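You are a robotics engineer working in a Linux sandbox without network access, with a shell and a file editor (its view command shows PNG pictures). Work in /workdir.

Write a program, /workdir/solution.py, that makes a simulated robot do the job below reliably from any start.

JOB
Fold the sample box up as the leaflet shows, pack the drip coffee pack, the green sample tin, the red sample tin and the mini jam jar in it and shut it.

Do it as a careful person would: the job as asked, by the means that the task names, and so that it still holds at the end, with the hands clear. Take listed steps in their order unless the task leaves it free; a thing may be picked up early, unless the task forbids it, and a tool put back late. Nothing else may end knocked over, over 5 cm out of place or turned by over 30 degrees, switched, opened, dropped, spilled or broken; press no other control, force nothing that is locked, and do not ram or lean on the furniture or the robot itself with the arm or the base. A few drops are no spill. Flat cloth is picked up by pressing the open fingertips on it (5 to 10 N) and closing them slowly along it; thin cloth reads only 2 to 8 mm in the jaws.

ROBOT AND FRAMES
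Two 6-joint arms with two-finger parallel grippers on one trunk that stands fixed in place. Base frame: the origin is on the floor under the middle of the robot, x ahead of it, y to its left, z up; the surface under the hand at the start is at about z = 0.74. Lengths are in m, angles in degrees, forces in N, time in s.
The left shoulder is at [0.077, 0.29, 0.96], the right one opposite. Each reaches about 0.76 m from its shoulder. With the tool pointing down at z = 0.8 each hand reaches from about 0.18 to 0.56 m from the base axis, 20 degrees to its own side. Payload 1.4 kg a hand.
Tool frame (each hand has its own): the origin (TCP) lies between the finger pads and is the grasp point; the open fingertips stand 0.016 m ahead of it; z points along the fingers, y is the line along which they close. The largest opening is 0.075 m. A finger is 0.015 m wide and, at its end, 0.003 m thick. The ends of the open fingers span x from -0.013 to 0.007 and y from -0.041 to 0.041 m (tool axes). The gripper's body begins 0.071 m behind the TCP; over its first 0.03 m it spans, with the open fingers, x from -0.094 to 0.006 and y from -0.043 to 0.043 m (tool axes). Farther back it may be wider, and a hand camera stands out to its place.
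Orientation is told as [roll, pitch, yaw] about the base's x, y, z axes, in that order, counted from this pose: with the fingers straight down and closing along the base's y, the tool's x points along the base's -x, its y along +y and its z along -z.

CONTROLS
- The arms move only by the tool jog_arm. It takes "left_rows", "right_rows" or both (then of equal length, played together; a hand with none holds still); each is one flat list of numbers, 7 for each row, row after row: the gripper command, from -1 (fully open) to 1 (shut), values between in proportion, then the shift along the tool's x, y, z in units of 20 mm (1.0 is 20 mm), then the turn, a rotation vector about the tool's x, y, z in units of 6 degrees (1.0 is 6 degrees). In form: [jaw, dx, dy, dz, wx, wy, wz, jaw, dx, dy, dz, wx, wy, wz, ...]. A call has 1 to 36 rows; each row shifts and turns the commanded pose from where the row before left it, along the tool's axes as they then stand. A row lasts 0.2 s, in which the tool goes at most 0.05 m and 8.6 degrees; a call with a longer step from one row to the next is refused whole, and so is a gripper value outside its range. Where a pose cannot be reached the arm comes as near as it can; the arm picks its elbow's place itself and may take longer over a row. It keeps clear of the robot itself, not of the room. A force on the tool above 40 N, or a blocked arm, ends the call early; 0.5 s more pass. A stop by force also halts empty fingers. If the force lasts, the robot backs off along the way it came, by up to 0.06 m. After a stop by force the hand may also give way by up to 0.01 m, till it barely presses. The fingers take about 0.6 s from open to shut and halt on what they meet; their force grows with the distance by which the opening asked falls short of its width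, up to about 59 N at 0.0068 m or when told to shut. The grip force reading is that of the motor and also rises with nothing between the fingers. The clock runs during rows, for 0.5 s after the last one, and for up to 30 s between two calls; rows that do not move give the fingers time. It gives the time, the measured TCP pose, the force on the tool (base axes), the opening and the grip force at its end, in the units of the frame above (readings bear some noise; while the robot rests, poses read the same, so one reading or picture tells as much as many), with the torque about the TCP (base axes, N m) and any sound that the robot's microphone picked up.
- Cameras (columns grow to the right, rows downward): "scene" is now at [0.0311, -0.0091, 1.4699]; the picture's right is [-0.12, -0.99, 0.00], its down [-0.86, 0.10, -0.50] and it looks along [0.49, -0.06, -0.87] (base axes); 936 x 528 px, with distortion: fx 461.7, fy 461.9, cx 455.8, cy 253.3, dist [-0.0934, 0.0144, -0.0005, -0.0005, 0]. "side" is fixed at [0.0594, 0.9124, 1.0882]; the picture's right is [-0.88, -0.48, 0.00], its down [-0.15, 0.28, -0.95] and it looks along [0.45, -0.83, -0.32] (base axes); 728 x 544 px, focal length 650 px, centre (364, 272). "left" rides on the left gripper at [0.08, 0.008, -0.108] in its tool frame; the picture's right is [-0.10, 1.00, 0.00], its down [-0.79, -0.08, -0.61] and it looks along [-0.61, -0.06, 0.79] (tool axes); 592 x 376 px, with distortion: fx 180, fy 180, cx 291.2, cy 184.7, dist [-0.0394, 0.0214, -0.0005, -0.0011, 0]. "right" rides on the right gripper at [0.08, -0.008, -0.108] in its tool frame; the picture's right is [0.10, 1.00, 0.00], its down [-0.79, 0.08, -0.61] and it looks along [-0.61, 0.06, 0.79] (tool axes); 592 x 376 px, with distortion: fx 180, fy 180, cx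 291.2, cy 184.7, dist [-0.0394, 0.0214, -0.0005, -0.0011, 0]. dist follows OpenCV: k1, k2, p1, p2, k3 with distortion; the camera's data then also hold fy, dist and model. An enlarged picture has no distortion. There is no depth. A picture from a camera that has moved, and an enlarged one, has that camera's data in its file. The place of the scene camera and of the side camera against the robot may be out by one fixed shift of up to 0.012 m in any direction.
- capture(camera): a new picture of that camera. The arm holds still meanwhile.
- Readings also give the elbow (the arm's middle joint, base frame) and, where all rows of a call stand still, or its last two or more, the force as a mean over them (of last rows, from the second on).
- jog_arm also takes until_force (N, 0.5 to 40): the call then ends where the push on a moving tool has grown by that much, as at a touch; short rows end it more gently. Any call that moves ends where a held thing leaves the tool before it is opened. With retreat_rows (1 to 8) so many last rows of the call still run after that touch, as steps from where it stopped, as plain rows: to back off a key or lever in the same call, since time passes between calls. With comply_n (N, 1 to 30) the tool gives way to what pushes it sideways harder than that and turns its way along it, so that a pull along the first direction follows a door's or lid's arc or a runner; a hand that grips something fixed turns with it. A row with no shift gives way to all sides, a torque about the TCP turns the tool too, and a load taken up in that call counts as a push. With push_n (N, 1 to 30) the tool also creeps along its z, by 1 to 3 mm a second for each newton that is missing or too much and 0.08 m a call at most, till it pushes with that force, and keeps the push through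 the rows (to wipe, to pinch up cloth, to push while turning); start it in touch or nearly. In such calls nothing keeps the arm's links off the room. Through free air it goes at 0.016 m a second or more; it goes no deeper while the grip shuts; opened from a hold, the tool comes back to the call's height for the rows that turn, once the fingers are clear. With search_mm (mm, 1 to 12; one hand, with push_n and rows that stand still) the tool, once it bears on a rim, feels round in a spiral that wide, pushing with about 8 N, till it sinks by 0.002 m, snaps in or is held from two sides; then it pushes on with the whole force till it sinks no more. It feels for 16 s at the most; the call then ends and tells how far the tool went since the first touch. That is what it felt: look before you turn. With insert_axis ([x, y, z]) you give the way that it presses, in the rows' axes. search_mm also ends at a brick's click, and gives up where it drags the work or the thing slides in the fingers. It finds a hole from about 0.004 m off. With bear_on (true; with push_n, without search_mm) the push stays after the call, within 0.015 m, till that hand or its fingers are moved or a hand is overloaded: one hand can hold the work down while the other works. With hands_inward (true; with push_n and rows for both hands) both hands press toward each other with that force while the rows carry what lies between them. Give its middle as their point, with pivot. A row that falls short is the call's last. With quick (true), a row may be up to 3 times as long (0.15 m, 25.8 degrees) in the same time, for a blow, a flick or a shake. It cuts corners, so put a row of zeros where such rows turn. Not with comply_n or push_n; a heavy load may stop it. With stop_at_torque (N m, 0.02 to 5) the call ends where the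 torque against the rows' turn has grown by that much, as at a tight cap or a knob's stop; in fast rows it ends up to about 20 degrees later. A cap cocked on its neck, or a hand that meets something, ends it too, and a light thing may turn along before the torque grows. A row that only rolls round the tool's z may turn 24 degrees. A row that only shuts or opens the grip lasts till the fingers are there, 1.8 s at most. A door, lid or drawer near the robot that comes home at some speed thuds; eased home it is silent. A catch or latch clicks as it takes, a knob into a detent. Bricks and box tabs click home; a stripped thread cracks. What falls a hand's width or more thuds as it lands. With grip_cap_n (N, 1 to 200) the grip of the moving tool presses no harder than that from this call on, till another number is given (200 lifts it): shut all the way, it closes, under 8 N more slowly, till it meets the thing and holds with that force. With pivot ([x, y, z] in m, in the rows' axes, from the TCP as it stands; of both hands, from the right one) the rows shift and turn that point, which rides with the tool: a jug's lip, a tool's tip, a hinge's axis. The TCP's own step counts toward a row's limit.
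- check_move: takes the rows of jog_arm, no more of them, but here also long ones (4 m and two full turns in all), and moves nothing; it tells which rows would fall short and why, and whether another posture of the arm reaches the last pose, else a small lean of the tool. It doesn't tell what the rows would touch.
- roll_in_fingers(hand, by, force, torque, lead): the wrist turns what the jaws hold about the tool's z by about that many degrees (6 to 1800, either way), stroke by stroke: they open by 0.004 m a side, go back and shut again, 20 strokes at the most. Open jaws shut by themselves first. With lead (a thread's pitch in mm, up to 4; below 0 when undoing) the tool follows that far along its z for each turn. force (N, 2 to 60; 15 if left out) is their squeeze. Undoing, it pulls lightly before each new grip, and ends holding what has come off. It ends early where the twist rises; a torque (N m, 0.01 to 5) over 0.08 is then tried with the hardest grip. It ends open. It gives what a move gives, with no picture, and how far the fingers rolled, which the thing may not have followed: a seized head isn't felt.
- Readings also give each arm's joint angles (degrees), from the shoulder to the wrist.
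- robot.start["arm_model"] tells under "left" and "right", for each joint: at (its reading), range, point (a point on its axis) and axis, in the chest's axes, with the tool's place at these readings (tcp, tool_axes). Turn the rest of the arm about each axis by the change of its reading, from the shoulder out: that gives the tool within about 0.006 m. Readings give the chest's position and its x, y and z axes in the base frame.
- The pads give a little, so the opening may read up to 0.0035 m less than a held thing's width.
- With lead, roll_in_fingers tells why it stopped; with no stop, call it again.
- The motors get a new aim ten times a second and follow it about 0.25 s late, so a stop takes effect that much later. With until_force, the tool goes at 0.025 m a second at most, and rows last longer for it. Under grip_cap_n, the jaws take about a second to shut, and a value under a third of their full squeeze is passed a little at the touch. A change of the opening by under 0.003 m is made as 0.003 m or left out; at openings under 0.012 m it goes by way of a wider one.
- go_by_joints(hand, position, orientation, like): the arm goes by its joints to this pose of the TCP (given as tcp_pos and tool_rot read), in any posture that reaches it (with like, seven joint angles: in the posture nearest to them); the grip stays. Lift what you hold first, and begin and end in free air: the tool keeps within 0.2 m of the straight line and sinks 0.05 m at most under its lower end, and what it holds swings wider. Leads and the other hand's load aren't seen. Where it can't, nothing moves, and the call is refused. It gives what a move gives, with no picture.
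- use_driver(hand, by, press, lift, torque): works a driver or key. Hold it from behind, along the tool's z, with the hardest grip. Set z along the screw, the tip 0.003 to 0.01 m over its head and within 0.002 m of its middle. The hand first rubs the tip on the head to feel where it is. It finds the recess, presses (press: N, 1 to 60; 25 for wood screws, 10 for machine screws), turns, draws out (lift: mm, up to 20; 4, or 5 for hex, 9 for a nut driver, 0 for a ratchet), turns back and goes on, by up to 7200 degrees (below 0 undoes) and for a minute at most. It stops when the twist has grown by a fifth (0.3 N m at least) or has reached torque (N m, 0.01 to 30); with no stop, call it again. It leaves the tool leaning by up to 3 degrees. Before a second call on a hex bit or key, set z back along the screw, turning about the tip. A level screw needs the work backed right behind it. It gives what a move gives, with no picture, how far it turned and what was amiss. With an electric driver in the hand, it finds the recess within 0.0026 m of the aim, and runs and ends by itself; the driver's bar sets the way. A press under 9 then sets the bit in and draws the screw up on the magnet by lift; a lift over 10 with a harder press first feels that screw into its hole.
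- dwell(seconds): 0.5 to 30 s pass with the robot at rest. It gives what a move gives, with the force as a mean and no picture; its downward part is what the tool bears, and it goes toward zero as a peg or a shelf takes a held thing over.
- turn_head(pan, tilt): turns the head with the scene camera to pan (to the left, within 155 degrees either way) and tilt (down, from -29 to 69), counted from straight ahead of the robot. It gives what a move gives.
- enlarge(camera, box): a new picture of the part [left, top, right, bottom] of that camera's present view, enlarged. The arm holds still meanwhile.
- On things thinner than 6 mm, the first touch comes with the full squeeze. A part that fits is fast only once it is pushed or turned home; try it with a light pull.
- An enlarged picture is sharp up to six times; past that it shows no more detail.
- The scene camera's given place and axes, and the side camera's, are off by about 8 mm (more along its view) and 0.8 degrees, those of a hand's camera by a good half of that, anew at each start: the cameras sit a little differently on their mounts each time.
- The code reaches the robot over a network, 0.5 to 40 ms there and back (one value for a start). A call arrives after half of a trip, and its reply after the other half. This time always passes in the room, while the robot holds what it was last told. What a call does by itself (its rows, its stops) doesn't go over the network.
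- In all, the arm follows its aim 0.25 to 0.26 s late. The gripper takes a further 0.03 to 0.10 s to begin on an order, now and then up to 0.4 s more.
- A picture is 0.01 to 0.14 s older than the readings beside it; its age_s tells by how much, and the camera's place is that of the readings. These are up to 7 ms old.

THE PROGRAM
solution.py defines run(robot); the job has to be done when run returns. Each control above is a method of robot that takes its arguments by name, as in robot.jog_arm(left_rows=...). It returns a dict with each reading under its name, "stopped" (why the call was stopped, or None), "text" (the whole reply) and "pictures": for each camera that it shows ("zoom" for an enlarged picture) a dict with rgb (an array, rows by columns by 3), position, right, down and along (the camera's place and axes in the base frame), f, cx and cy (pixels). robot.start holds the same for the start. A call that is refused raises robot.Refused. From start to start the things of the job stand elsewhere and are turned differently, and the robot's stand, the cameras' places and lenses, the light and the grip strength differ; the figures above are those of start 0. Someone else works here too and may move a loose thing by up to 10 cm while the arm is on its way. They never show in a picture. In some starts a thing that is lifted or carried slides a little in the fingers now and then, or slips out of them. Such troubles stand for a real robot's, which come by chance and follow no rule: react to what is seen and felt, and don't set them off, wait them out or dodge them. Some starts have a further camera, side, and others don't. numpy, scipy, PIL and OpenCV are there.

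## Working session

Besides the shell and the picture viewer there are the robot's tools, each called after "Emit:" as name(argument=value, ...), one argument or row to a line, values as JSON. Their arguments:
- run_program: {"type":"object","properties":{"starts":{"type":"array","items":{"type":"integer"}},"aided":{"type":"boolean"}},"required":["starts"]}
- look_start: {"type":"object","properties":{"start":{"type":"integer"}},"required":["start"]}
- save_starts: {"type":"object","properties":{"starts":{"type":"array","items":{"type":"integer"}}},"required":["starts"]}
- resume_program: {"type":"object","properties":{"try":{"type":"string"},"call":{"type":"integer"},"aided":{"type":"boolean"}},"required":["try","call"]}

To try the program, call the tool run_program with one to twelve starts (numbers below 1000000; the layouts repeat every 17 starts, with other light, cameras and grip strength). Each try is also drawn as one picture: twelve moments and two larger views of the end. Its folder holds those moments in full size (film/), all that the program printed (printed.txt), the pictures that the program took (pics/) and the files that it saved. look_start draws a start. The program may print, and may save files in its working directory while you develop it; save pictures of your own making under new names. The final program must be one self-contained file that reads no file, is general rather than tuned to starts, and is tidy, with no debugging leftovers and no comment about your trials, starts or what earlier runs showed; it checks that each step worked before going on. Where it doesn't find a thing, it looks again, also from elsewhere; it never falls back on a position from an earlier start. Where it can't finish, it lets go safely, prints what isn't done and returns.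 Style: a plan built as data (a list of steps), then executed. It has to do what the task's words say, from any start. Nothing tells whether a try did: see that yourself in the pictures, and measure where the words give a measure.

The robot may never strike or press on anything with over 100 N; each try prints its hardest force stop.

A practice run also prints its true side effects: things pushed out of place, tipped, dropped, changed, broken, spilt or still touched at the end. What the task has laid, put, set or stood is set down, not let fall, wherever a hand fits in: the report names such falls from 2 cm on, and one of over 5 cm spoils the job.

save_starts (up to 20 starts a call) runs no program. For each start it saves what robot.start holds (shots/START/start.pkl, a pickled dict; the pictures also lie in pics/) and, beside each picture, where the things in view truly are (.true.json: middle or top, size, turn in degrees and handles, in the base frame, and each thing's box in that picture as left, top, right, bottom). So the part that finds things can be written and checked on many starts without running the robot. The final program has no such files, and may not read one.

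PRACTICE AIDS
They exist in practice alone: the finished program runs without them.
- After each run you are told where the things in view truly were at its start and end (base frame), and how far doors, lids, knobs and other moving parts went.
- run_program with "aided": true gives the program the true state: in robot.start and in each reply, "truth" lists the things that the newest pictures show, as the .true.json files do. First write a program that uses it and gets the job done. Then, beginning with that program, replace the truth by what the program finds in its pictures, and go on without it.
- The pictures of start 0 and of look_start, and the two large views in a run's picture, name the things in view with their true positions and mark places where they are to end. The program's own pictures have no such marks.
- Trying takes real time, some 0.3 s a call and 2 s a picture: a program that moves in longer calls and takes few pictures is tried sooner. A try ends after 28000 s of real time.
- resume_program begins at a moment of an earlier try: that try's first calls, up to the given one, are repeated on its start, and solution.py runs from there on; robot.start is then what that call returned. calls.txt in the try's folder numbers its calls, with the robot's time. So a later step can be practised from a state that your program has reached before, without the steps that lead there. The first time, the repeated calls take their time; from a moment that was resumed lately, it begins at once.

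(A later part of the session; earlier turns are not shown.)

```bash
cd /workdir; ls; ls src dev; wc -l src/*.py dev/*.py; cat src/a_model.py
```

```text
__pycache__
dev
log.txt
m.png
m0.png
m1.png
m2.png
pics
runs
shots
solution.py
src
start0
dev:
build.sh
fitarm.py
fitk.py
geom0.py
k.py
last.sh
lib0.py
lib1.py
mock.py
mont.py
ops1.py
pnp.py
rect.py
tail.py
top.py
vt.py

src:
a_model.py
b_sight.py
c_hand.py
d_job.py
z_plan.py
  207 src/a_model.py
  212 src/b_sight.py
  272 src/c_hand.py
   89 src/d_job.py
    8 src/z_plan.py
   35 dev/fitarm.py
   18 dev/fitk.py
   16 dev/geom0.py
   10 dev/k.py
  100 dev/lib0.py
  143 dev/lib1.py
   40 dev/mock.py
   12 dev/mont.py
  181 dev/ops1.py
   68 dev/pnp.py
   15 dev/rect.py
   87 dev/tail.py
   25 dev/top.py
   28 dev/vt.py
 1566 total
"""Fold the sample box as its leaflet shows, pack the four samples and shut it.

The box is an articulated model that is fitted to the pictures before and after each
step.  The soft arms are first calibrated against the flat blank; they then press by
being commanded beyond the work, as far as the joints' stiffness asks for.

Box frame: origin in the middle of the base, x from the left to the right side wall,
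y from the front wall to the lid.  Lengths are in m and angles in degrees unless noted.
"""
from dataclasses import dataclass, field, replace
from functools import partial

import cv2
import numpy as np
from scipy.ndimage import map_coordinates
from scipy.optimize import least_squares
from scipy.spatial.transform import Rotation

X, Y, Z = np.eye(3)
HANDS = ("left", "right")
TABLE = 0.74        # height of the table top
HALF = 0.0015       # half the card's thickness
TIP = 0.016         # from the TCP to the fingertips
OPEN = 0.075        # widest opening of the jaws


class Trouble(Exception):
    """A step cannot go on as planned."""


# --------------------------------------------------------------------------- geometry

def turn(axis, degrees):
    """Rotation matrix about a unit axis."""
    return cv2.Rodrigues(np.radians(degrees) * np.asarray(axis, float))[0]


def twist(vector):
    """Rotation matrix of a rotation vector in radians."""
    return cv2.Rodrigues(np.asarray(vector, float))[0]


def between(first, second):
    """Rotation vector (radians, axes of `first`) from one orientation to another."""
    return Rotation.from_matrix(first.T @ second).as_rotvec()


def tool(roll=0, pitch=0, yaw=0):
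    """Tool axes for the robot's roll, pitch and yaw."""
    return turn(Z, yaw) @ turn(Y, pitch) @ turn(X, roll) @ np.diag([-1.0, 1, -1])


def angles_of(axes):
    return Rotation.from_matrix(axes @ np.diag([-1.0, 1, -1])).as_euler("xyz", degrees=True)


def cos(degrees):
    return np.cos(np.radians(degrees))


def sin(degrees):
    return np.sin(np.radians(degrees))


def ray(degrees):
    return np.array([cos(degrees), sin(degrees)])


def unit(vectors):
    return vectors / (np.linalg.norm(vectors, axis=-1, keepdims=True) + 1e-12)


def dot(a, b):
    return (a * b).sum(-1)


# ---------------------------------------------------------------------------- the box

class Panel:
    """A convex piece of the flat blank, hinged to its parent (given in mm)."""

    def __init__(self, parent, hinge, outward, outline):
        self.parent = parent
        self.hinge = np.r_[hinge, 0] / 1000
        self.outward = np.r_[outward, 0.0]
        self.axis = np.cross(self.outward, Z)
        self.outline = np.c_[outline, np.zeros(len(outline))] / 1000
        self.middle = self.outline.mean(0)
        self.sides = np.roll(self.outline, -1, 0) - self.outline
        normals = unit(np.cross(self.sides, Z))
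        self.normals = normals * np.sign(dot(normals, self.outline - self.middle))[:, None]
        self.limits = dot(self.normals, self.outline)
        self.length = ((self.outline - self.hinge) @ self.outward).max()

    def holds(self, points):
        """Which points of the flat blank lie on this panel."""
        return (points @ self.normals.T <= self.limits).all(-1)


def blank():
    """The panels of the blank, parents first."""
    def across(parent, near, far, width, end=None):
        end = end or width
        return Panel(parent, (0, near), (0, np.sign(near)),
                     [(-width, near), (width, near), (end, far), (-end, far)])

    panels = {"base": Panel(None, (0, 0), (0, 1), [(-86.5, -79), (86.5, -79), (86.5, 79), (-86.5, 79)]),
              "front wall": across("base", -79, -129.4, 88),
              "wall top": across("front wall", -129.4, -136, 84.4),
              "inner wall": across("wall top", -136, -183.3, 84.4, 81.1),
              "back wall": across("base", 79, 129.5, 88),
              "lid": across("back wall", 129.5, 277.8, 82.6),
              "flap": across("lid", 277.8, 319.5, 77, 65.5)}
    wall = np.array([(86.5, -76), (137, -76), (137, 76), (86.5, 76)])
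    ear = np.array([(90, 76), (135.1, 76), (135.1, 114.2), (125.3, 134.3), (90, 134.3)])
    wing = np.array([(81.5, 136.3), (90.2, 138), (99, 143), (106.4, 151.9), (115.1, 165),
                     (124.2, 181.7), (124.2, 254.6), (81.5, 271)])
    for side, s in (("right", 1), ("left", -1)):
        panels[side + " wall"] = Panel("base", (86.5 * s, 0), (s, 0), wall * (s, 1))
        panels[side + " wing"] = Panel("lid", (81.5 * s, 205), (s, 0), wing * (s, 1))
        for end, e in (("back", 1), ("front", -1)):
            panels[f"{side} {end} ear"] = Panel(side + " wall", (112 * s, 76 * e), (0, e), ear * (s, e))
    return panels


PANELS = blank()
NAMES = list(PANELS)


def carried_by(name):
    """The panel and all that hang from it."""
    return [name] + [n for child, p in PANELS.items() if p.parent == name for n in carried_by(child)]


def rim_points(step=0.005):
    """Points along every panel's outline: panel index, place, outward normal."""
    index, places, normals = [], [], []
    for i, panel in enumerate(PANELS.values()):
        for corner, side, normal in zip(panel.outline, panel.sides, panel.normals):
            length = np.linalg.norm(side)
            for s in np.linspace(0.004, length - 0.004, int(length / step)) * (length > 0.009):
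                index.append(i)
                places.append(corner + side * s / length)
                normals.append(normal)
    return np.array(index), np.array(places), np.array(normals)


def face_points(step=0.01):
    """Points spread over every panel's face: panel index, place."""
    grid = np.stack(np.meshgrid(np.arange(-0.135, 0.14, step), np.arange(-0.185, 0.32, step), [0.0]), -1)
    grid = grid.reshape(-1, 3)
    inner = [grid[(grid @ p.normals.T < p.limits - 0.004).all(1)] for p in PANELS.values()]
    return np.repeat(np.arange(len(inner)), [len(g) for g in inner]), np.vstack(inner)


RIM = rim_points()
FACES = face_points()


class Box:
    """Where the box lies and how far each crease is folded."""

    def __init__(self, place, yaw, angle=None):
        self.centre = np.r_[place[:2], TABLE + HALF]
        self.yaw = yaw
        self.angle = dict(angle or dict.fromkeys(NAMES, 0.0))

    def copy(self):
        return Box(self.centre, self.yaw, self.angle)

    @property
    def axes(self):
        return turn(Z, self.yaw)

    def at(self, x, y, z=0.0):
        return self.centre + self.axes @ [x, y, z]

    def of(self, points):
        return (points - self.centre) @ self.axes

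    def frames(self):
        """Rotation and shift of each panel, from the flat blank to the base frame."""
        found = {"base": (self.axes, self.centre)}
        for name in NAMES[1:]:
            panel = PANELS[name]
            axes, shift = found[panel.parent]
            fold = turn(panel.axis, self.angle[name])
            found[name] = axes @ fold, shift + axes @ (panel.hinge - fold @ panel.hinge)
        return np.array([f[0] for f in found.values()]), np.array([f[1] for f in found.values()])

    def outlines(self):
        return [p.outline @ axes.T + shift for p, axes, shift in zip(PANELS.values(), *self.frames())]


def first_hit(frames, eye, points, skip):
    """For the rays from `eye` through `points`: how far behind each point the nearest
    panel other than `skip` lies (inf for none), and that panel's index."""
    rays = points - eye
    far = np.linalg.norm(rays, axis=1)
    depth = np.full((len(NAMES), len(points)), np.inf)
    for i, (panel, axes, shift) in enumerate(zip(PANELS.values(), *frames)):
        start, way = (eye - shift) @ axes, rays @ axes
        share = -start[2] / np.where(np.abs(way[:, 2]) < 1e-9, 1e-9, way[:, 2])
        hit = (share > 0) & (skip != i) & panel.holds(start + share[:, None] * way)
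        depth[i, hit] = (share[hit] - 1) * far[hit]
    return depth.min(0), depth.argmin(0)
```

```bash
cd /workdir; cat src/b_sight.py
```

```text
# --------------------------------------------------------------------------- pictures

class View:
    """A picture, its camera, and colour measures that are taken against the table's."""

    def __init__(self, picture, table=None):
        self.rgb = cv2.GaussianBlur(np.asarray(picture["rgb"], np.float32), (0, 0), 0.7)
        self.eye = np.array(picture["position"], float)
        self.axes = Rotation.from_matrix(np.c_[picture["right"], picture["down"], picture["along"]]).as_matrix()
        self.focal = np.array([picture["f"], picture.get("fy", picture["f"])])
        self.middle = np.array([picture["cx"], picture["cy"]]) - 0.5
        self.dist = picture.get("dist", np.zeros(5))
        self.size = np.array(self.rgb.shape[1::-1])
        self.free = np.ones(self.rgb.shape[:2], np.uint8)
        self.table = table

    def project(self, points):
        """Pixel places of points; those behind the camera fall far outside."""
        local = (np.asarray(points) - self.eye) @ self.axes
        depth = np.maximum(local[..., 2], 0.2 * np.linalg.norm(local, axis=-1))
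        x, y = local[..., 0] / depth, local[..., 1] / depth
        k1, k2, p1, p2, k3 = self.dist
        r = x * x + y * y
        gain = 1 + r * (k1 + r * (k2 + r * k3))
        flat = np.stack([x * gain + 2 * p1 * x * y + p2 * (r + 2 * x * x),
                         y * gain + p1 * (r + 2 * y * y) + 2 * p2 * x * y], -1)
        return np.where((local[..., 2] < depth)[..., None], -9e3, flat * self.focal + self.middle)

    @staticmethod
    def read(image, pixels, order=1):
        return map_coordinates(image, [pixels[..., 1], pixels[..., 0]], order=order, cval=0)

    def hide(self, points, margin=7):
        """Leave out the part of the picture that the hull of these points covers."""
        hull = cv2.convexHull(self.project(points).round().astype(np.int32))
        cv2.fillConvexPoly(self.free, hull, 0)
        cv2.polylines(self.free, [hull], True, 0, 2 * margin)

    def classify(self):
        """Tell card, bare table and other things apart."""
        if self.table is None:
            self.table = self.table_colour()
        self.colour = self.rgb / self.table.astype(np.float32)
        red, green, blue = np.moveaxis(self.colour, -1, 0)
        self.light = self.colour.mean(-1) + 0.02
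        self.warm = red - blue
        hue = self.warm / self.light
        self.card = ((hue > 0.42) & (red - green > 0.17 * self.light) & (green > 1.08 * blue)
                     & (green > 0.5 * red) & (self.free > 0)).astype(np.uint8)
        self.bare = ((np.abs(hue) < 0.17) & (np.abs(red + blue - 2 * green) < 0.2 * self.light)
                     & (self.light > 0.5) & (self.light < 1.42) & (self.free > 0)).astype(np.uint8)
        return self

    def table_colour(self):
        """The commonest bluish grey on the table top before the robot."""
        pixels = self.project(table_grid((0.28, 0.55), (-0.35, 0.55), 0.006)).reshape(-1, 2)
        pixels = pixels[self.read(self.free, pixels, 0) > 0].round().astype(int)
        colours = self.rgb[pixels[:, 1], pixels[:, 0]] + 1
        tones = np.log(np.c_[colours[:, 0] / colours[:, 2], colours.mean(1) ** 0.25])
        usable = (tones[:, 0] < 0.12) & (colours.mean(1) > 0.45 * np.percentile(colours.mean(1), 80))
        colours, tones = colours[usable], tones[usable]
        if len(colours) < 50:
            raise Trouble("the table is not in view")
        near = np.abs(tones[::max(1, len(tones) // 300), None] - tones).max(-1) < 0.04
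        return np.median(colours[near[near.sum(1).argmax()]], 0)

    def from_above(self, image, grid):
        pixels = self.project(grid).astype(np.float32)
        return cv2.remap(image, pixels[..., 0], pixels[..., 1], cv2.INTER_LINEAR)

    def on_plane(self, points, height=TABLE):
        """Where points appear on a level plane."""
        return self.eye + (points - self.eye) * ((height - self.eye[2]) / (points[..., 2:] - self.eye[2]))

    def nudge(self, shift, spin):
        self.eye = self.eye + shift
        self.axes = twist(spin) @ self.axes


def table_grid(xs, ys, step, height=TABLE):
    return np.stack(np.meshgrid(np.arange(*xs, step), np.arange(*ys, step), [height], indexing="ij"), -1)[:, :, 0]


class Edges:
    """The edges of the box model that a view should show, and the picture across them."""

    def __init__(self, view, box, ignore=()):
        self.view, self.frames = view, box.frames()
        keep = ~np.isin(RIM[0], [NAMES.index(n) for n in ignore])
        index, place, normal = (a[keep] for a in RIM)
        axes, shift = self.frames[0][index], self.frames[1][index]
        place = np.einsum("nij,nj->ni", axes, place) + shift
        normal = np.einsum("nij,nj->ni", axes, normal)
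        sight = unit(view.eye - place)
        face = axes[:, :, 2] * np.sign(dot(axes[:, :, 2], sight))[:, None]
        tangent = np.cross(face, normal)
        away = unit(np.cross(tangent, sight))
        away *= np.sign(dot(away, normal))[:, None]
        before, _ = first_hit(self.frames, view.eye, place - 0.003 * normal + HALF * face, index)
        behind, other = first_hit(self.frames, view.eye, place + 0.004 * away, index)
        level = np.abs(dot(self.frames[0][other, :, 2], face)) > 0.95
        place = place + HALF * face * (dot(normal, sight) < 0)[:, None]
        pixel = view.project(place)
        along = view.project(place + 0.001 * tangent) - pixel
        across = unit(along)[:, ::-1] * [1, -1]
        across *= np.sign(dot(across, view.project(place + 0.001 * away) - pixel))[:, None]
        keep = ((before > 0) & (behind > -0.008) & ~(level & (behind < 0.012))
                & (view.read(view.free, pixel + 4 * across, 0) > 0) & (view.read(view.free, pixel - 4 * across, 0) > 0))
        self.index, self.place, self.pixel, self.across = index[keep], place[keep], pixel[keep], across[keep]
        self.outer = np.isinf(behind[keep])
        self.weight = np.clip(np.linalg.norm(along[keep], axis=1) / 0.7, 0.05, 1)

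    def strength(self, reach):
        """How much the picture looks like each edge, at half-pixel offsets across it."""
        view = self.view
        offsets = np.arange(-reach - 3, reach + 3.1, 0.5)
        line = self.pixel[:, None] + offsets[:, None] * self.across[:, None]
        side = 1.8 * self.across[:, None, ::-1] * [1, -1]
        warm = sum(view.read(view.warm, line + k * side) for k in (-1, 0, 1)) / 3
        card, bare = view.read(view.card, line, 0), view.read(view.bare, line, 0)
        inner, outer = warm[:, 3:-9], warm[:, 9:-3]
        contrast = (inner - outer) / (np.maximum(np.maximum(inner, outer), 0) + 0.12)
        to_table = contrast * (card[:, :-12] | card[:, 3:-9] | card[:, 5:-7]) * bare[:, 12:]
        to_card = 1.6 * np.abs(contrast) * card[:, :-12] * card[:, 12:]
        known = (card | bare)[:, [len(offsets) // 2 - 6, len(offsets) // 2 + 6]].all(1)
        return offsets[6:-6], np.where(self.outer[:, None], to_table, to_card), known

    def match(self, reach):
        """Offset in pixels of the likeliest edge for each point, and whether there is one."""
        offsets, strength, known = self.strength(reach)
        best = np.clip((strength * (1 - 0.4 * (offsets / (reach + 1)) ** 2)).argmax(1), 1, len(offsets) - 2)
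        low, peak, high = (strength[np.arange(len(best)), best + k] for k in (-1, 0, 1))
        fine = np.clip((low - high) / (2 * np.minimum(low - 2 * peak + high, -1e-6)), -1, 1)
        return offsets[best] + 0.5 * fine, peak > 0.2, known

    def gradient(self):
        """Change of each edge's offset with the place of its point."""
        return np.stack([dot(self.view.project(self.place + 1e-4 * d) - self.pixel, self.across)
                         for d in np.eye(3)], 1) / 1e-4


def agreement(view, box, ignore=()):
    """A score for how well the model explains the view; it counts edge points."""
    edges = Edges(view, box, ignore)
    _, strength, known = edges.strength(1.5)
    score = (edges.weight * known) @ (np.minimum(strength.max(1) / 0.4, 1) - 0.45)
    keep = ~np.isin(FACES[0], [NAMES.index(n) for n in ignore])
    index, place = (a[keep] for a in FACES)
    place = np.einsum("nij,nj->ni", edges.frames[0][index], place) + edges.frames[1][index]
    return score - 0.7 * view.read(view.bare, view.project(place), 0).sum()


def refine(view, box, reaches, slide=0.03, sway=(0.002, 0.6), bend=None, ignore=()):
    """Fit the box's place, the camera's pose and the creases named in `bend` to the edges.

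    `slide`, `sway` (m, degrees) and the values of `bend` tell how uncertain each of them
    is.  Returns the share of the expected edges that were found, and their number."""
    bend = bend or {}
    spread = np.r_[slide, slide, 8 * slide, [sway[0]] * 3, np.radians([sway[1]] * 3), np.radians(list(bend.values()))]
    total = np.zeros(len(spread))
    for reach in reaches:
        edges = Edges(view, box, ignore)
        if len(edges.index) < 10:
            return 0.0, 0
        offset, found, known = edges.match(reach)
        grad = edges.gradient()
        columns = [grad[:, :2], np.cross(edges.place - box.centre, grad)[:, 2:],
                   -grad, -np.cross(edges.place - view.eye, grad)]
        for name in bend:
            axes, shift = (f[NAMES.index(name)] for f in edges.frames)
            lever = edges.place - axes @ PANELS[name].hinge - shift
            moved = np.isin(edges.index, [NAMES.index(n) for n in carried_by(name)])
            columns.append((moved * (np.cross(lever, grad) @ axes @ PANELS[name].axis))[:, None])
        jacobian = np.hstack(columns) * spread
        trust = found * edges.weight * np.where(edges.outer, 0.3, 0.06)
        step = np.zeros(len(spread))
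        for scale in np.geomspace(reach, max(0.7, reach / 6), 6):
            weight = trust / (1 + ((offset - jacobian @ step) / scale) ** 2)
            step = np.linalg.solve(jacobian.T @ (weight[:, None] * jacobian) + np.eye(len(step)),
                                   jacobian.T @ (weight * offset) - total)
        close = found & (np.abs(offset - jacobian @ step) < 1.5)
        total += step
        step *= spread
        box.centre[:2] += step[:2]
        box.yaw += np.degrees(step[2])
        view.nudge(step[3:6], step[6:9])
        for name, change in zip(bend, step[9:]):
            box.angle[name] += np.degrees(change)
    expected = edges.outer & (known | close)
    return (close & expected).sum() / max(expected.sum(), 1), int((close & expected).sum())


def search_box(view, box, yaws, step=0.004):
    """Find the box anywhere on the table by its silhouette; returns the share that fits."""
    grid = table_grid((-0.1, 0.95), (-0.5, 0.95), step)
    evidence = view.from_above(view.card.astype(np.float32) - view.bare, grid)
    reach = int(0.36 / step)
    best = (-np.inf,)
    for yaw in yaws:
        trial = Box(box.centre, yaw, box.angle)
        shape = np.zeros((2 * reach + 1,) * 2, np.float32)
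        for outline in trial.outlines():
            cells = (view.on_plane(outline) - box.centre)[:, 1::-1] / step + reach
            cv2.fillConvexPoly(shape, (cells * 16).round().astype(np.int32), 1, shift=4)
        pattern = 1.6 * shape - 0.6 * cv2.dilate(shape, np.ones((9, 9)))
        score = cv2.filter2D(evidence, -1, pattern, borderType=cv2.BORDER_CONSTANT) / np.abs(pattern).sum()
        cell = np.unravel_index(score.argmax(), score.shape)
        best = max(best, (score[cell], yaw, tuple(grid[cell])))
    box.yaw, box.centre[:2] = best[1], best[2][:2]
    return best[0]
```

```bash
cd /workdir; cat src/c_hand.py src/d_job.py src/z_plan.py
```

```text
# --------------------------------------------------------------------------- the arms

JOINTS = [0, 1, 3, 4, 5, 6]                             # the third reading is a dummy
STIFFNESS = np.array([80, 80, 80, 10, 10, 10.0])        # of the joint servos, N m / rad
FLEX = np.array([0.03, 0.03, 0.03, 0.55, 0.55, 0.55])   # unseen by the encoders, degrees / N m
MASSES = np.array([1.47, 0.98, 0.47, 0.4, 0.75])        # links and gripper, kg
NONE = np.zeros(3)


@dataclass
class Aim:
    """Where a fingertip is to be and what it is to exert there.

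    `finger` is -1 or 1 for the finger on that side of the tool's y, 0 for between them.
    `squeeze` asks the jaws for that much less than `width`."""
    tip: np.ndarray
    axes: np.ndarray
    width: float = OPEN
    finger: int = 0
    force: np.ndarray = field(default_factory=NONE.copy)
    torque: np.ndarray = field(default_factory=NONE.copy)
    squeeze: float = 0.0
    rows: int = 1

    @property
    def tcp(self):
        return self.tip - self.axes @ [0, self.finger * self.width / 2, TIP]

    @property
    def jaw(self):
        return float(np.clip(1 - 2 * (self.width - self.squeeze) / OPEN, -1, 1))


class Arm:
    """Kinematics of one arm, with the errors that calibration finds."""

    def __init__(self, start, name):
        model = start["arm_model"][name]
        self.home, self.range = np.array(model["at"])[JOINTS], np.array(model["range"])[JOINTS]
        self.points = np.array(model["point"])[JOINTS] + start["chest position"]
        self.spindles = unit(np.array(model["axis"])[JOINTS])
        self.tcp = np.array(model["tcp"]) + start["chest position"]
        self.tool = Rotation.from_matrix(np.array(model["tool_axes"]).T).as_matrix()
        self.offsets, self.shift = np.zeros(6), np.zeros(3)

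    def forward(self, joints):
        """TCP, tool axes, and a point on and the direction of each joint's axis."""
        axes, shift, points, spindles = np.eye(3), np.zeros(3), [], []
        for point, spindle, angle in zip(self.points, self.spindles, joints - self.home):
            points.append(axes @ point + shift)
            spindles.append(axes @ spindle)
            rotation = turn(spindle, angle)
            axes, shift = axes @ rotation, shift + axes @ (point - rotation @ point)
        return axes @ self.tcp + shift, axes @ self.tool, np.array(points), np.array(spindles)

    def inverse(self, tcp, axes, joints):
        """Joint angles near the given ones for a pose, and by how far they miss it."""
        for _ in range(60):
            place, now, points, spindles = self.forward(joints)
            error = np.r_[tcp - place, 0.2 * now @ between(now, axes)]
            if np.linalg.norm(error) < 5e-5:
                break
            jacobian = np.r_[np.cross(spindles, place - points).T, 0.2 * spindles.T]
            step = np.degrees(np.linalg.solve(jacobian.T @ jacobian + 2e-5 * np.eye(6), jacobian.T @ error))
            joints = np.clip(joints + step * min(1, 25 / np.abs(step).max()), *self.range.T)
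        return joints, np.linalg.norm(error)

    def loads(self, joints, aim=None):
        """Torques on the joints from the arm's weight, and those that an aim's push needs."""
        tcp, axes, points, spindles = self.forward(joints)
        centres = np.array([(points[1] + points[2]) / 2, (points[2] + points[3]) / 2, points[4], points[5],
                            tcp + axes @ [-0.03, 0, -0.09]])
        beyond = np.arange(5) >= np.arange(6)[:, None] - 1
        weight = -9.81 * (np.cross(spindles[:, None], centres - points[:, None])[..., 2] * beyond) @ MASSES
        if aim is None:
            return weight, np.zeros(6)
        contact = tcp + axes @ [0, aim.finger * aim.width / 2, TIP]
        return weight, np.cross(spindles, contact - points) @ aim.force + spindles @ aim.torque

    def command(self, aim, joints):
        """Joint command for an aim, the true joint angles there, and the miss."""
        joints, miss = self.inverse(aim.tcp - self.shift, aim.axes, joints)
        weight, push = self.loads(joints, aim)
        return joints - self.offsets - FLEX * (weight - push) + np.degrees(push / STIFFNESS), joints, miss

    def true_pose(self, joints, aim=None):
        weight, push = self.loads(joints, aim)
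        tcp, axes, _, _ = self.forward(joints + self.offsets + FLEX * (weight - push))
        return tcp + self.shift, axes


class Hand:
    """Moves one arm by aims and takes its camera's pictures."""

    def __init__(self, link, name):
        self.link, self.name = link, name
        self.arm = Arm(link.state, name)
        self.mount = np.zeros(6)
        self.table = None
        self.aim = None
        self.trim = np.zeros(6)
        self.target = self.reading
        self.adrift = True

    @property
    def reading(self):
        return np.array(self.link.state[self.name + "_tcp_pos"]), tool(*self.link.state[self.name + "_tool_rot"])

    @property
    def joints(self):
        return np.array(self.link.state[self.name + "_joint angles"])[JOINTS]

    @property
    def width(self):
        return min(self.link.state[self.name + "_opening"], OPEN)

    @property
    def axes(self):
        return self.arm.true_pose(self.joints, self.aim)[1]

    def tip(self, finger=0):
        tcp, axes = self.arm.true_pose(self.joints, self.aim)
        return tcp + axes @ [0, finger * self.width / 2, TIP]

    def here(self, **changes):
        """An aim at the present pose."""
        return replace(Aim(self.tip(), self.axes, self.width), **changes)

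    def solve(self, aim, joints=None):
        """Joint command and true joint angles for an aim, or None where it is out of reach."""
        for seed in (self.joints if joints is None else joints, np.array([0, 60, 60, 40, 90, 0.0])):
            command, found, miss = self.arm.command(aim, seed)
            if miss < 0.003:
                return command, found
        return None

    def move(self, *aims, step=0.03, swing=7, rest=1, grip=None):
        """Go through the aims in straight lines; tells whether the arm ran to the end."""
        rows, joints, (tcp, axes) = [], self.joints, self.target
        for aim in aims:
            solved = self.solve(aim, joints)
            if solved is None:
                raise Trouble(f"the {self.name} hand cannot reach {aim.tip.round(3)}")
            joints = solved[1]
            goal, goal_axes, _, _ = self.arm.forward(solved[0] + self.trim)
            spin = between(axes, goal_axes)
            count = max(aim.rows, int(np.ceil(max(np.linalg.norm(goal - tcp) / step,
                                                  np.degrees(np.linalg.norm(spin)) / swing))))
            for _ in range(count):
                rows.append([aim.jaw, *(axes.T @ (goal - tcp) / count / 0.02), *(np.degrees(spin) / count / 6)])
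                axes = axes @ twist(spin / count)
            tcp = goal
        rows += [[aims[-1].jaw] + [0] * 6] * rest
        self.aim, self.target = aims[-1], (tcp, axes)
        options = {} if grip is None else {"grip_cap_n": grip}
        for first in range(0, len(rows), 36):
            flat = [float(value) for row in rows[first:first + 36] for value in row]
            reply = self.link.call("jog_arm", **{self.name + "_rows": flat}, **options)
            if reply["stopped"] or any("out of reach" in key for key in reply):
                self.aim, self.target, self.adrift = replace(self.aim, force=NONE, torque=NONE), self.reading, True
                self.trim = np.zeros(6)
                return False
        return True

    def insist(self, *aims, **options):
        """Move, and after a stop go on to the last aim."""
        return self.move(*aims, **options) or self.move(aims[-1], **options)

    def swing_to(self, aim):
        """Go by the joints through free air; the grip stays."""
        solved = self.solve(aim)
        if solved is None:
            raise Trouble(f"the {self.name} hand cannot reach {aim.tip.round(3)}")
        tcp, axes, _, _ = self.arm.forward(solved[0])
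        self.trim = np.zeros(6)
        try:
            reply = self.link.call("go_by_joints", hand=self.name, position=tcp.tolist(),
                                   orientation=angles_of(axes).tolist(), like=np.insert(solved[0], 2, 0).tolist())
        except self.link.robot.Refused:
            self.insist(aim)
            return
        self.aim, self.adrift = aim, bool(reply["stopped"])
        self.target = self.reading if self.adrift else (tcp, axes)

    def rise(self, height):
        """Go straight up, if the fingertips are lower than this above the table."""
        self.trim = np.zeros(6)
        lack = TABLE + height - min(self.tip(-1)[2], self.tip(1)[2])
        for share in (1, 0.8, 0.6):
            aim = self.here(tip=self.tip() + share * lack * Z)
            if lack > 0.006 and self.solve(aim):
                self.insist(aim, rest=0)
                return

    def travel(self, aim, height=0.085):
        """Go to an aim in free air, over the box."""
        if np.linalg.norm((aim.tip - self.tip(aim.finger))[:2]) > 0.03 or \
                np.linalg.norm(between(self.axes, aim.axes)) > 0.5:
            self.rise(height)
            self.swing_to(replace(aim, tip=np.r_[aim.tip[:2], max(aim.tip[2], TABLE + height)]))
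        elif self.adrift:
            self.swing_to(self.here())
        self.trim = np.zeros(6)
        self.insist(aim)

    def settle(self, tolerance=0.002):
        """Trim the joint command until the arm stands at its aim in spite of friction."""
        for _ in range(3):
            if np.linalg.norm(self.arm.true_pose(self.joints, self.aim)[0] - self.aim.tcp) < tolerance:
                break
            self.trim = self.trim + 0.7 * (self.solve(self.aim)[0] - self.joints)
            self.move(replace(self.aim, rows=1))

    def camera_pose(self, joints, mounted, aim=None):
        """True place and axes of the camera, from its nominal pose in the tool frame."""
        tcp, axes = self.arm.true_pose(joints, aim)
        return tcp + axes @ (mounted[0] + self.mount[:3]), axes @ twist(self.mount[3:]) @ mounted[1]

    def look(self):
        """A picture of the hand's camera, with the gripper left out."""
        view = View(self.link.picture(self.name), self.table)
        tcp, axes = self.reading
        for s in (-1, 1):
            finger = [(x, s * (self.width / 2 + y), z) for x, y, z in
                      [(0.007, 0, 0.016), (-0.013, 0, 0.016), (0.007, 0.003, 0.016), (0.007, 0.016, -0.025),
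                       (0.007, 0.021, -0.052), (0.007, 0, -0.06), (-0.06, 0, -0.035), (-0.08, 0, -0.07)]]
            view.hide(tcp + np.array(finger) @ axes.T)
        body = [(x, s * y, z) for s in (-1, 1) for x, y, z in
                [(0.007, 0.042, -0.056), (0.01, 0.04, -0.082), (0.01, 0.03, -0.125)]]
        view.hide(tcp + np.array(body) @ axes.T)
        view.joints, view.mounted = self.joints, (axes.T @ (view.eye - tcp), axes.T @ view.axes)
        view.eye, view.axes = self.camera_pose(view.joints, view.mounted, self.aim)
        self.table = view.classify().table
        return view

    def calibrate(self, views):
        """Find the joint offsets, the base's shift and the camera's mount from fitted views."""
        spread = np.r_[[3.0] * 6, 0.015, 0.015, 0.005, [0.005] * 3, [0.01] * 3]

        def misfit(values):
            self.arm.offsets, self.arm.shift, self.mount = np.split(values * spread, [6, 9])
            errors = []
            for view in views:
                eye, axes = self.camera_pose(view.joints, view.mounted)
                tip = view.mounted[1].T @ (TIP * Z - view.mounted[0])
                errors += [(view.eye + view.axes @ tip - eye - axes @ tip) / 0.001, between(axes, view.axes) / 0.005]
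            return np.r_[np.ravel(errors), values]

        start = np.r_[self.arm.offsets, self.arm.shift, self.mount] / spread
        errors = misfit(least_squares(misfit, start, loss="soft_l1").x)[:-len(spread)]
        return 0.001 * np.linalg.norm(errors.reshape(-1, 2, 3)[:, 0], axis=1)


class Link:
    """The robot's newest readings, and the clicks that it has heard."""

    def __init__(self, robot):
        self.robot, self.state, self.clicks = robot, dict(robot.start), 0

    def call(self, control, **arguments):
        reply = getattr(self.robot, control)(**arguments)
        self.state.update(reply)
        self.clicks += sum(line.count("click") for line in reply["text"].split("\n") if line.startswith("heard"))
        return reply

    def picture(self, camera):
        return self.robot.capture(camera=camera)["pictures"][camera]

    def wait(self, seconds):
        self.call("dwell", seconds=seconds)


# ------------------------------------------------------------------ looking at the work

class Job:
    """The robot, and what is known about the things before it."""

    def __init__(self, robot):
        self.link = Link(robot)
        self.left, self.right = self.hands = [Hand(self.link, name) for name in HANDS]
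        self.box = Box((0.4, 0.15), 0)
        self.head_error = (np.zeros(3), np.zeros(3))
        self.table = None

    def park(self, hand, wide=False):
        """Take a hand out of the other's way or, if `wide`, out of the scene camera's too."""
        side = 1 if hand is self.left else -1
        place = (0.25, 0.46 * side, 0.96) if wide else (0.27, 0.15 + 0.33 * side, 0.92)
        if np.linalg.norm(hand.tip() - place) > 0.04:
            hand.rise(0.12)
            hand.swing_to(Aim(np.array(place), tool(), hand.width))

    def overview(self):
        """A picture of the scene camera, whose own error is taken out."""
        view = View(self.link.picture("scene"), self.table)
        view.nudge(*self.head_error)
        self.table = view.classify().table
        return view


def find_blank(job):
    """Find the flat blank; its place in the scene picture fixes the common frame."""
    for hand in job.hands:
        job.park(hand, wide=True)
    for pan, tilt in ((12, 62), (30, 58), (-5, 58)):
        job.link.call("turn_head", pan=pan, tilt=tilt)
        view = job.overview()
        eye, axes = view.eye, view.axes
        search_box(view, job.box, range(-180, 180, 4))
        share, count = refine(view, job.box, (6, 4, 2, 2), sway=(0.008, 0.8))
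        if share > 0.7 and count > 120:
            job.head_error = (view.eye - eye, axes @ between(axes, view.axes))
            return
    raise Trouble("the flat box is not to be seen")


def calibrate(job, side):
    """Calibrate one arm by pictures of the flat blank from several postures."""
    hand = getattr(job, side)
    y = job.box.centre[1]
    if hand is job.left:
        y = np.clip(y, 0.08, 0.25)
        poses = [(0.40, y + 0.05, tool(0, -10, 0)), (0.39, y + 0.12, tool(30, -15, 0)),
                 (0.39, y - 0.04, tool(-35, -15, 0)), (0.37, y + 0.12, tool(0, -10, 80)),
                 (0.36, y, turn(Y, 25) @ tool(0, -10, -90)), (0.44, y + 0.08, turn(Y, -30) @ tool(0, 0, -90)),
                 (0.38, y + 0.15, tool(0, -5, -60))]
    else:
        y = np.clip(y - 0.13, -0.1, 0.08)
        poses = [(0.39, y, tool(0, -20, 15)), (0.38, y, turn(X, 45) @ tool(0, -28, 0)),
                 (0.37, y - 0.05, turn(X, -15) @ tool(0, -22, 0)), (0.36, y + 0.04, tool(0, -35, 90)),
                 (0.34, y, turn(Y, -20) @ tool(0, -25, 90)), (0.36, y - 0.03, tool(10, -10, -45)),
                 (0.40, y, tool(20, -25, 45))]
    seen, good = [], []
    for x, y, axes in poses:
        aim = Aim(np.array([x, y, TABLE + 0.115]), axes, 0.04)
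        if not hand.solve(aim):
            continue
        hand.swing_to(aim)
        hand.move(aim)
        seen.append(hand.look())
        good = [view for view in seen if place_camera(hand, view, job.box, len(good))]
        if good:
            errors = hand.calibrate(good)
    job.park(hand, wide=True)
    if len(good) < 4 or np.median(errors) > 0.003:
        raise Trouble(f"the {side} arm could not be calibrated")


def place_camera(hand, view, box, known):
    """Fit a view's camera to the blank, from the pose that `known` earlier views foretell."""
    doubt = 4.0 if known < 2 else 1.5
    tries = []
    for spin in np.radians(doubt) * np.vstack([NONE, np.eye(3), -np.eye(3)]):
        view.eye, view.axes = hand.camera_pose(view.joints, view.mounted)
        view.nudge(NONE, spin)
        share, count = refine(view, box.copy(), (24, 16, 10, 6, 3, 2, 2), slide=1e-5, sway=(0.004 * doubt, doubt))
        tries.append((count, share, view.eye, view.axes))
    count, share, view.eye, view.axes = max(tries, key=lambda t: t[0])
    return share > 0.7 and count > 50


# --------------------------------------------------------------------------- the plan

PLAN = [
    ("find the flat box", find_blank),
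    ("calibrate the left arm", partial(calibrate, side="left")),
    ("calibrate the right arm", partial(calibrate, side="right")),
]
```

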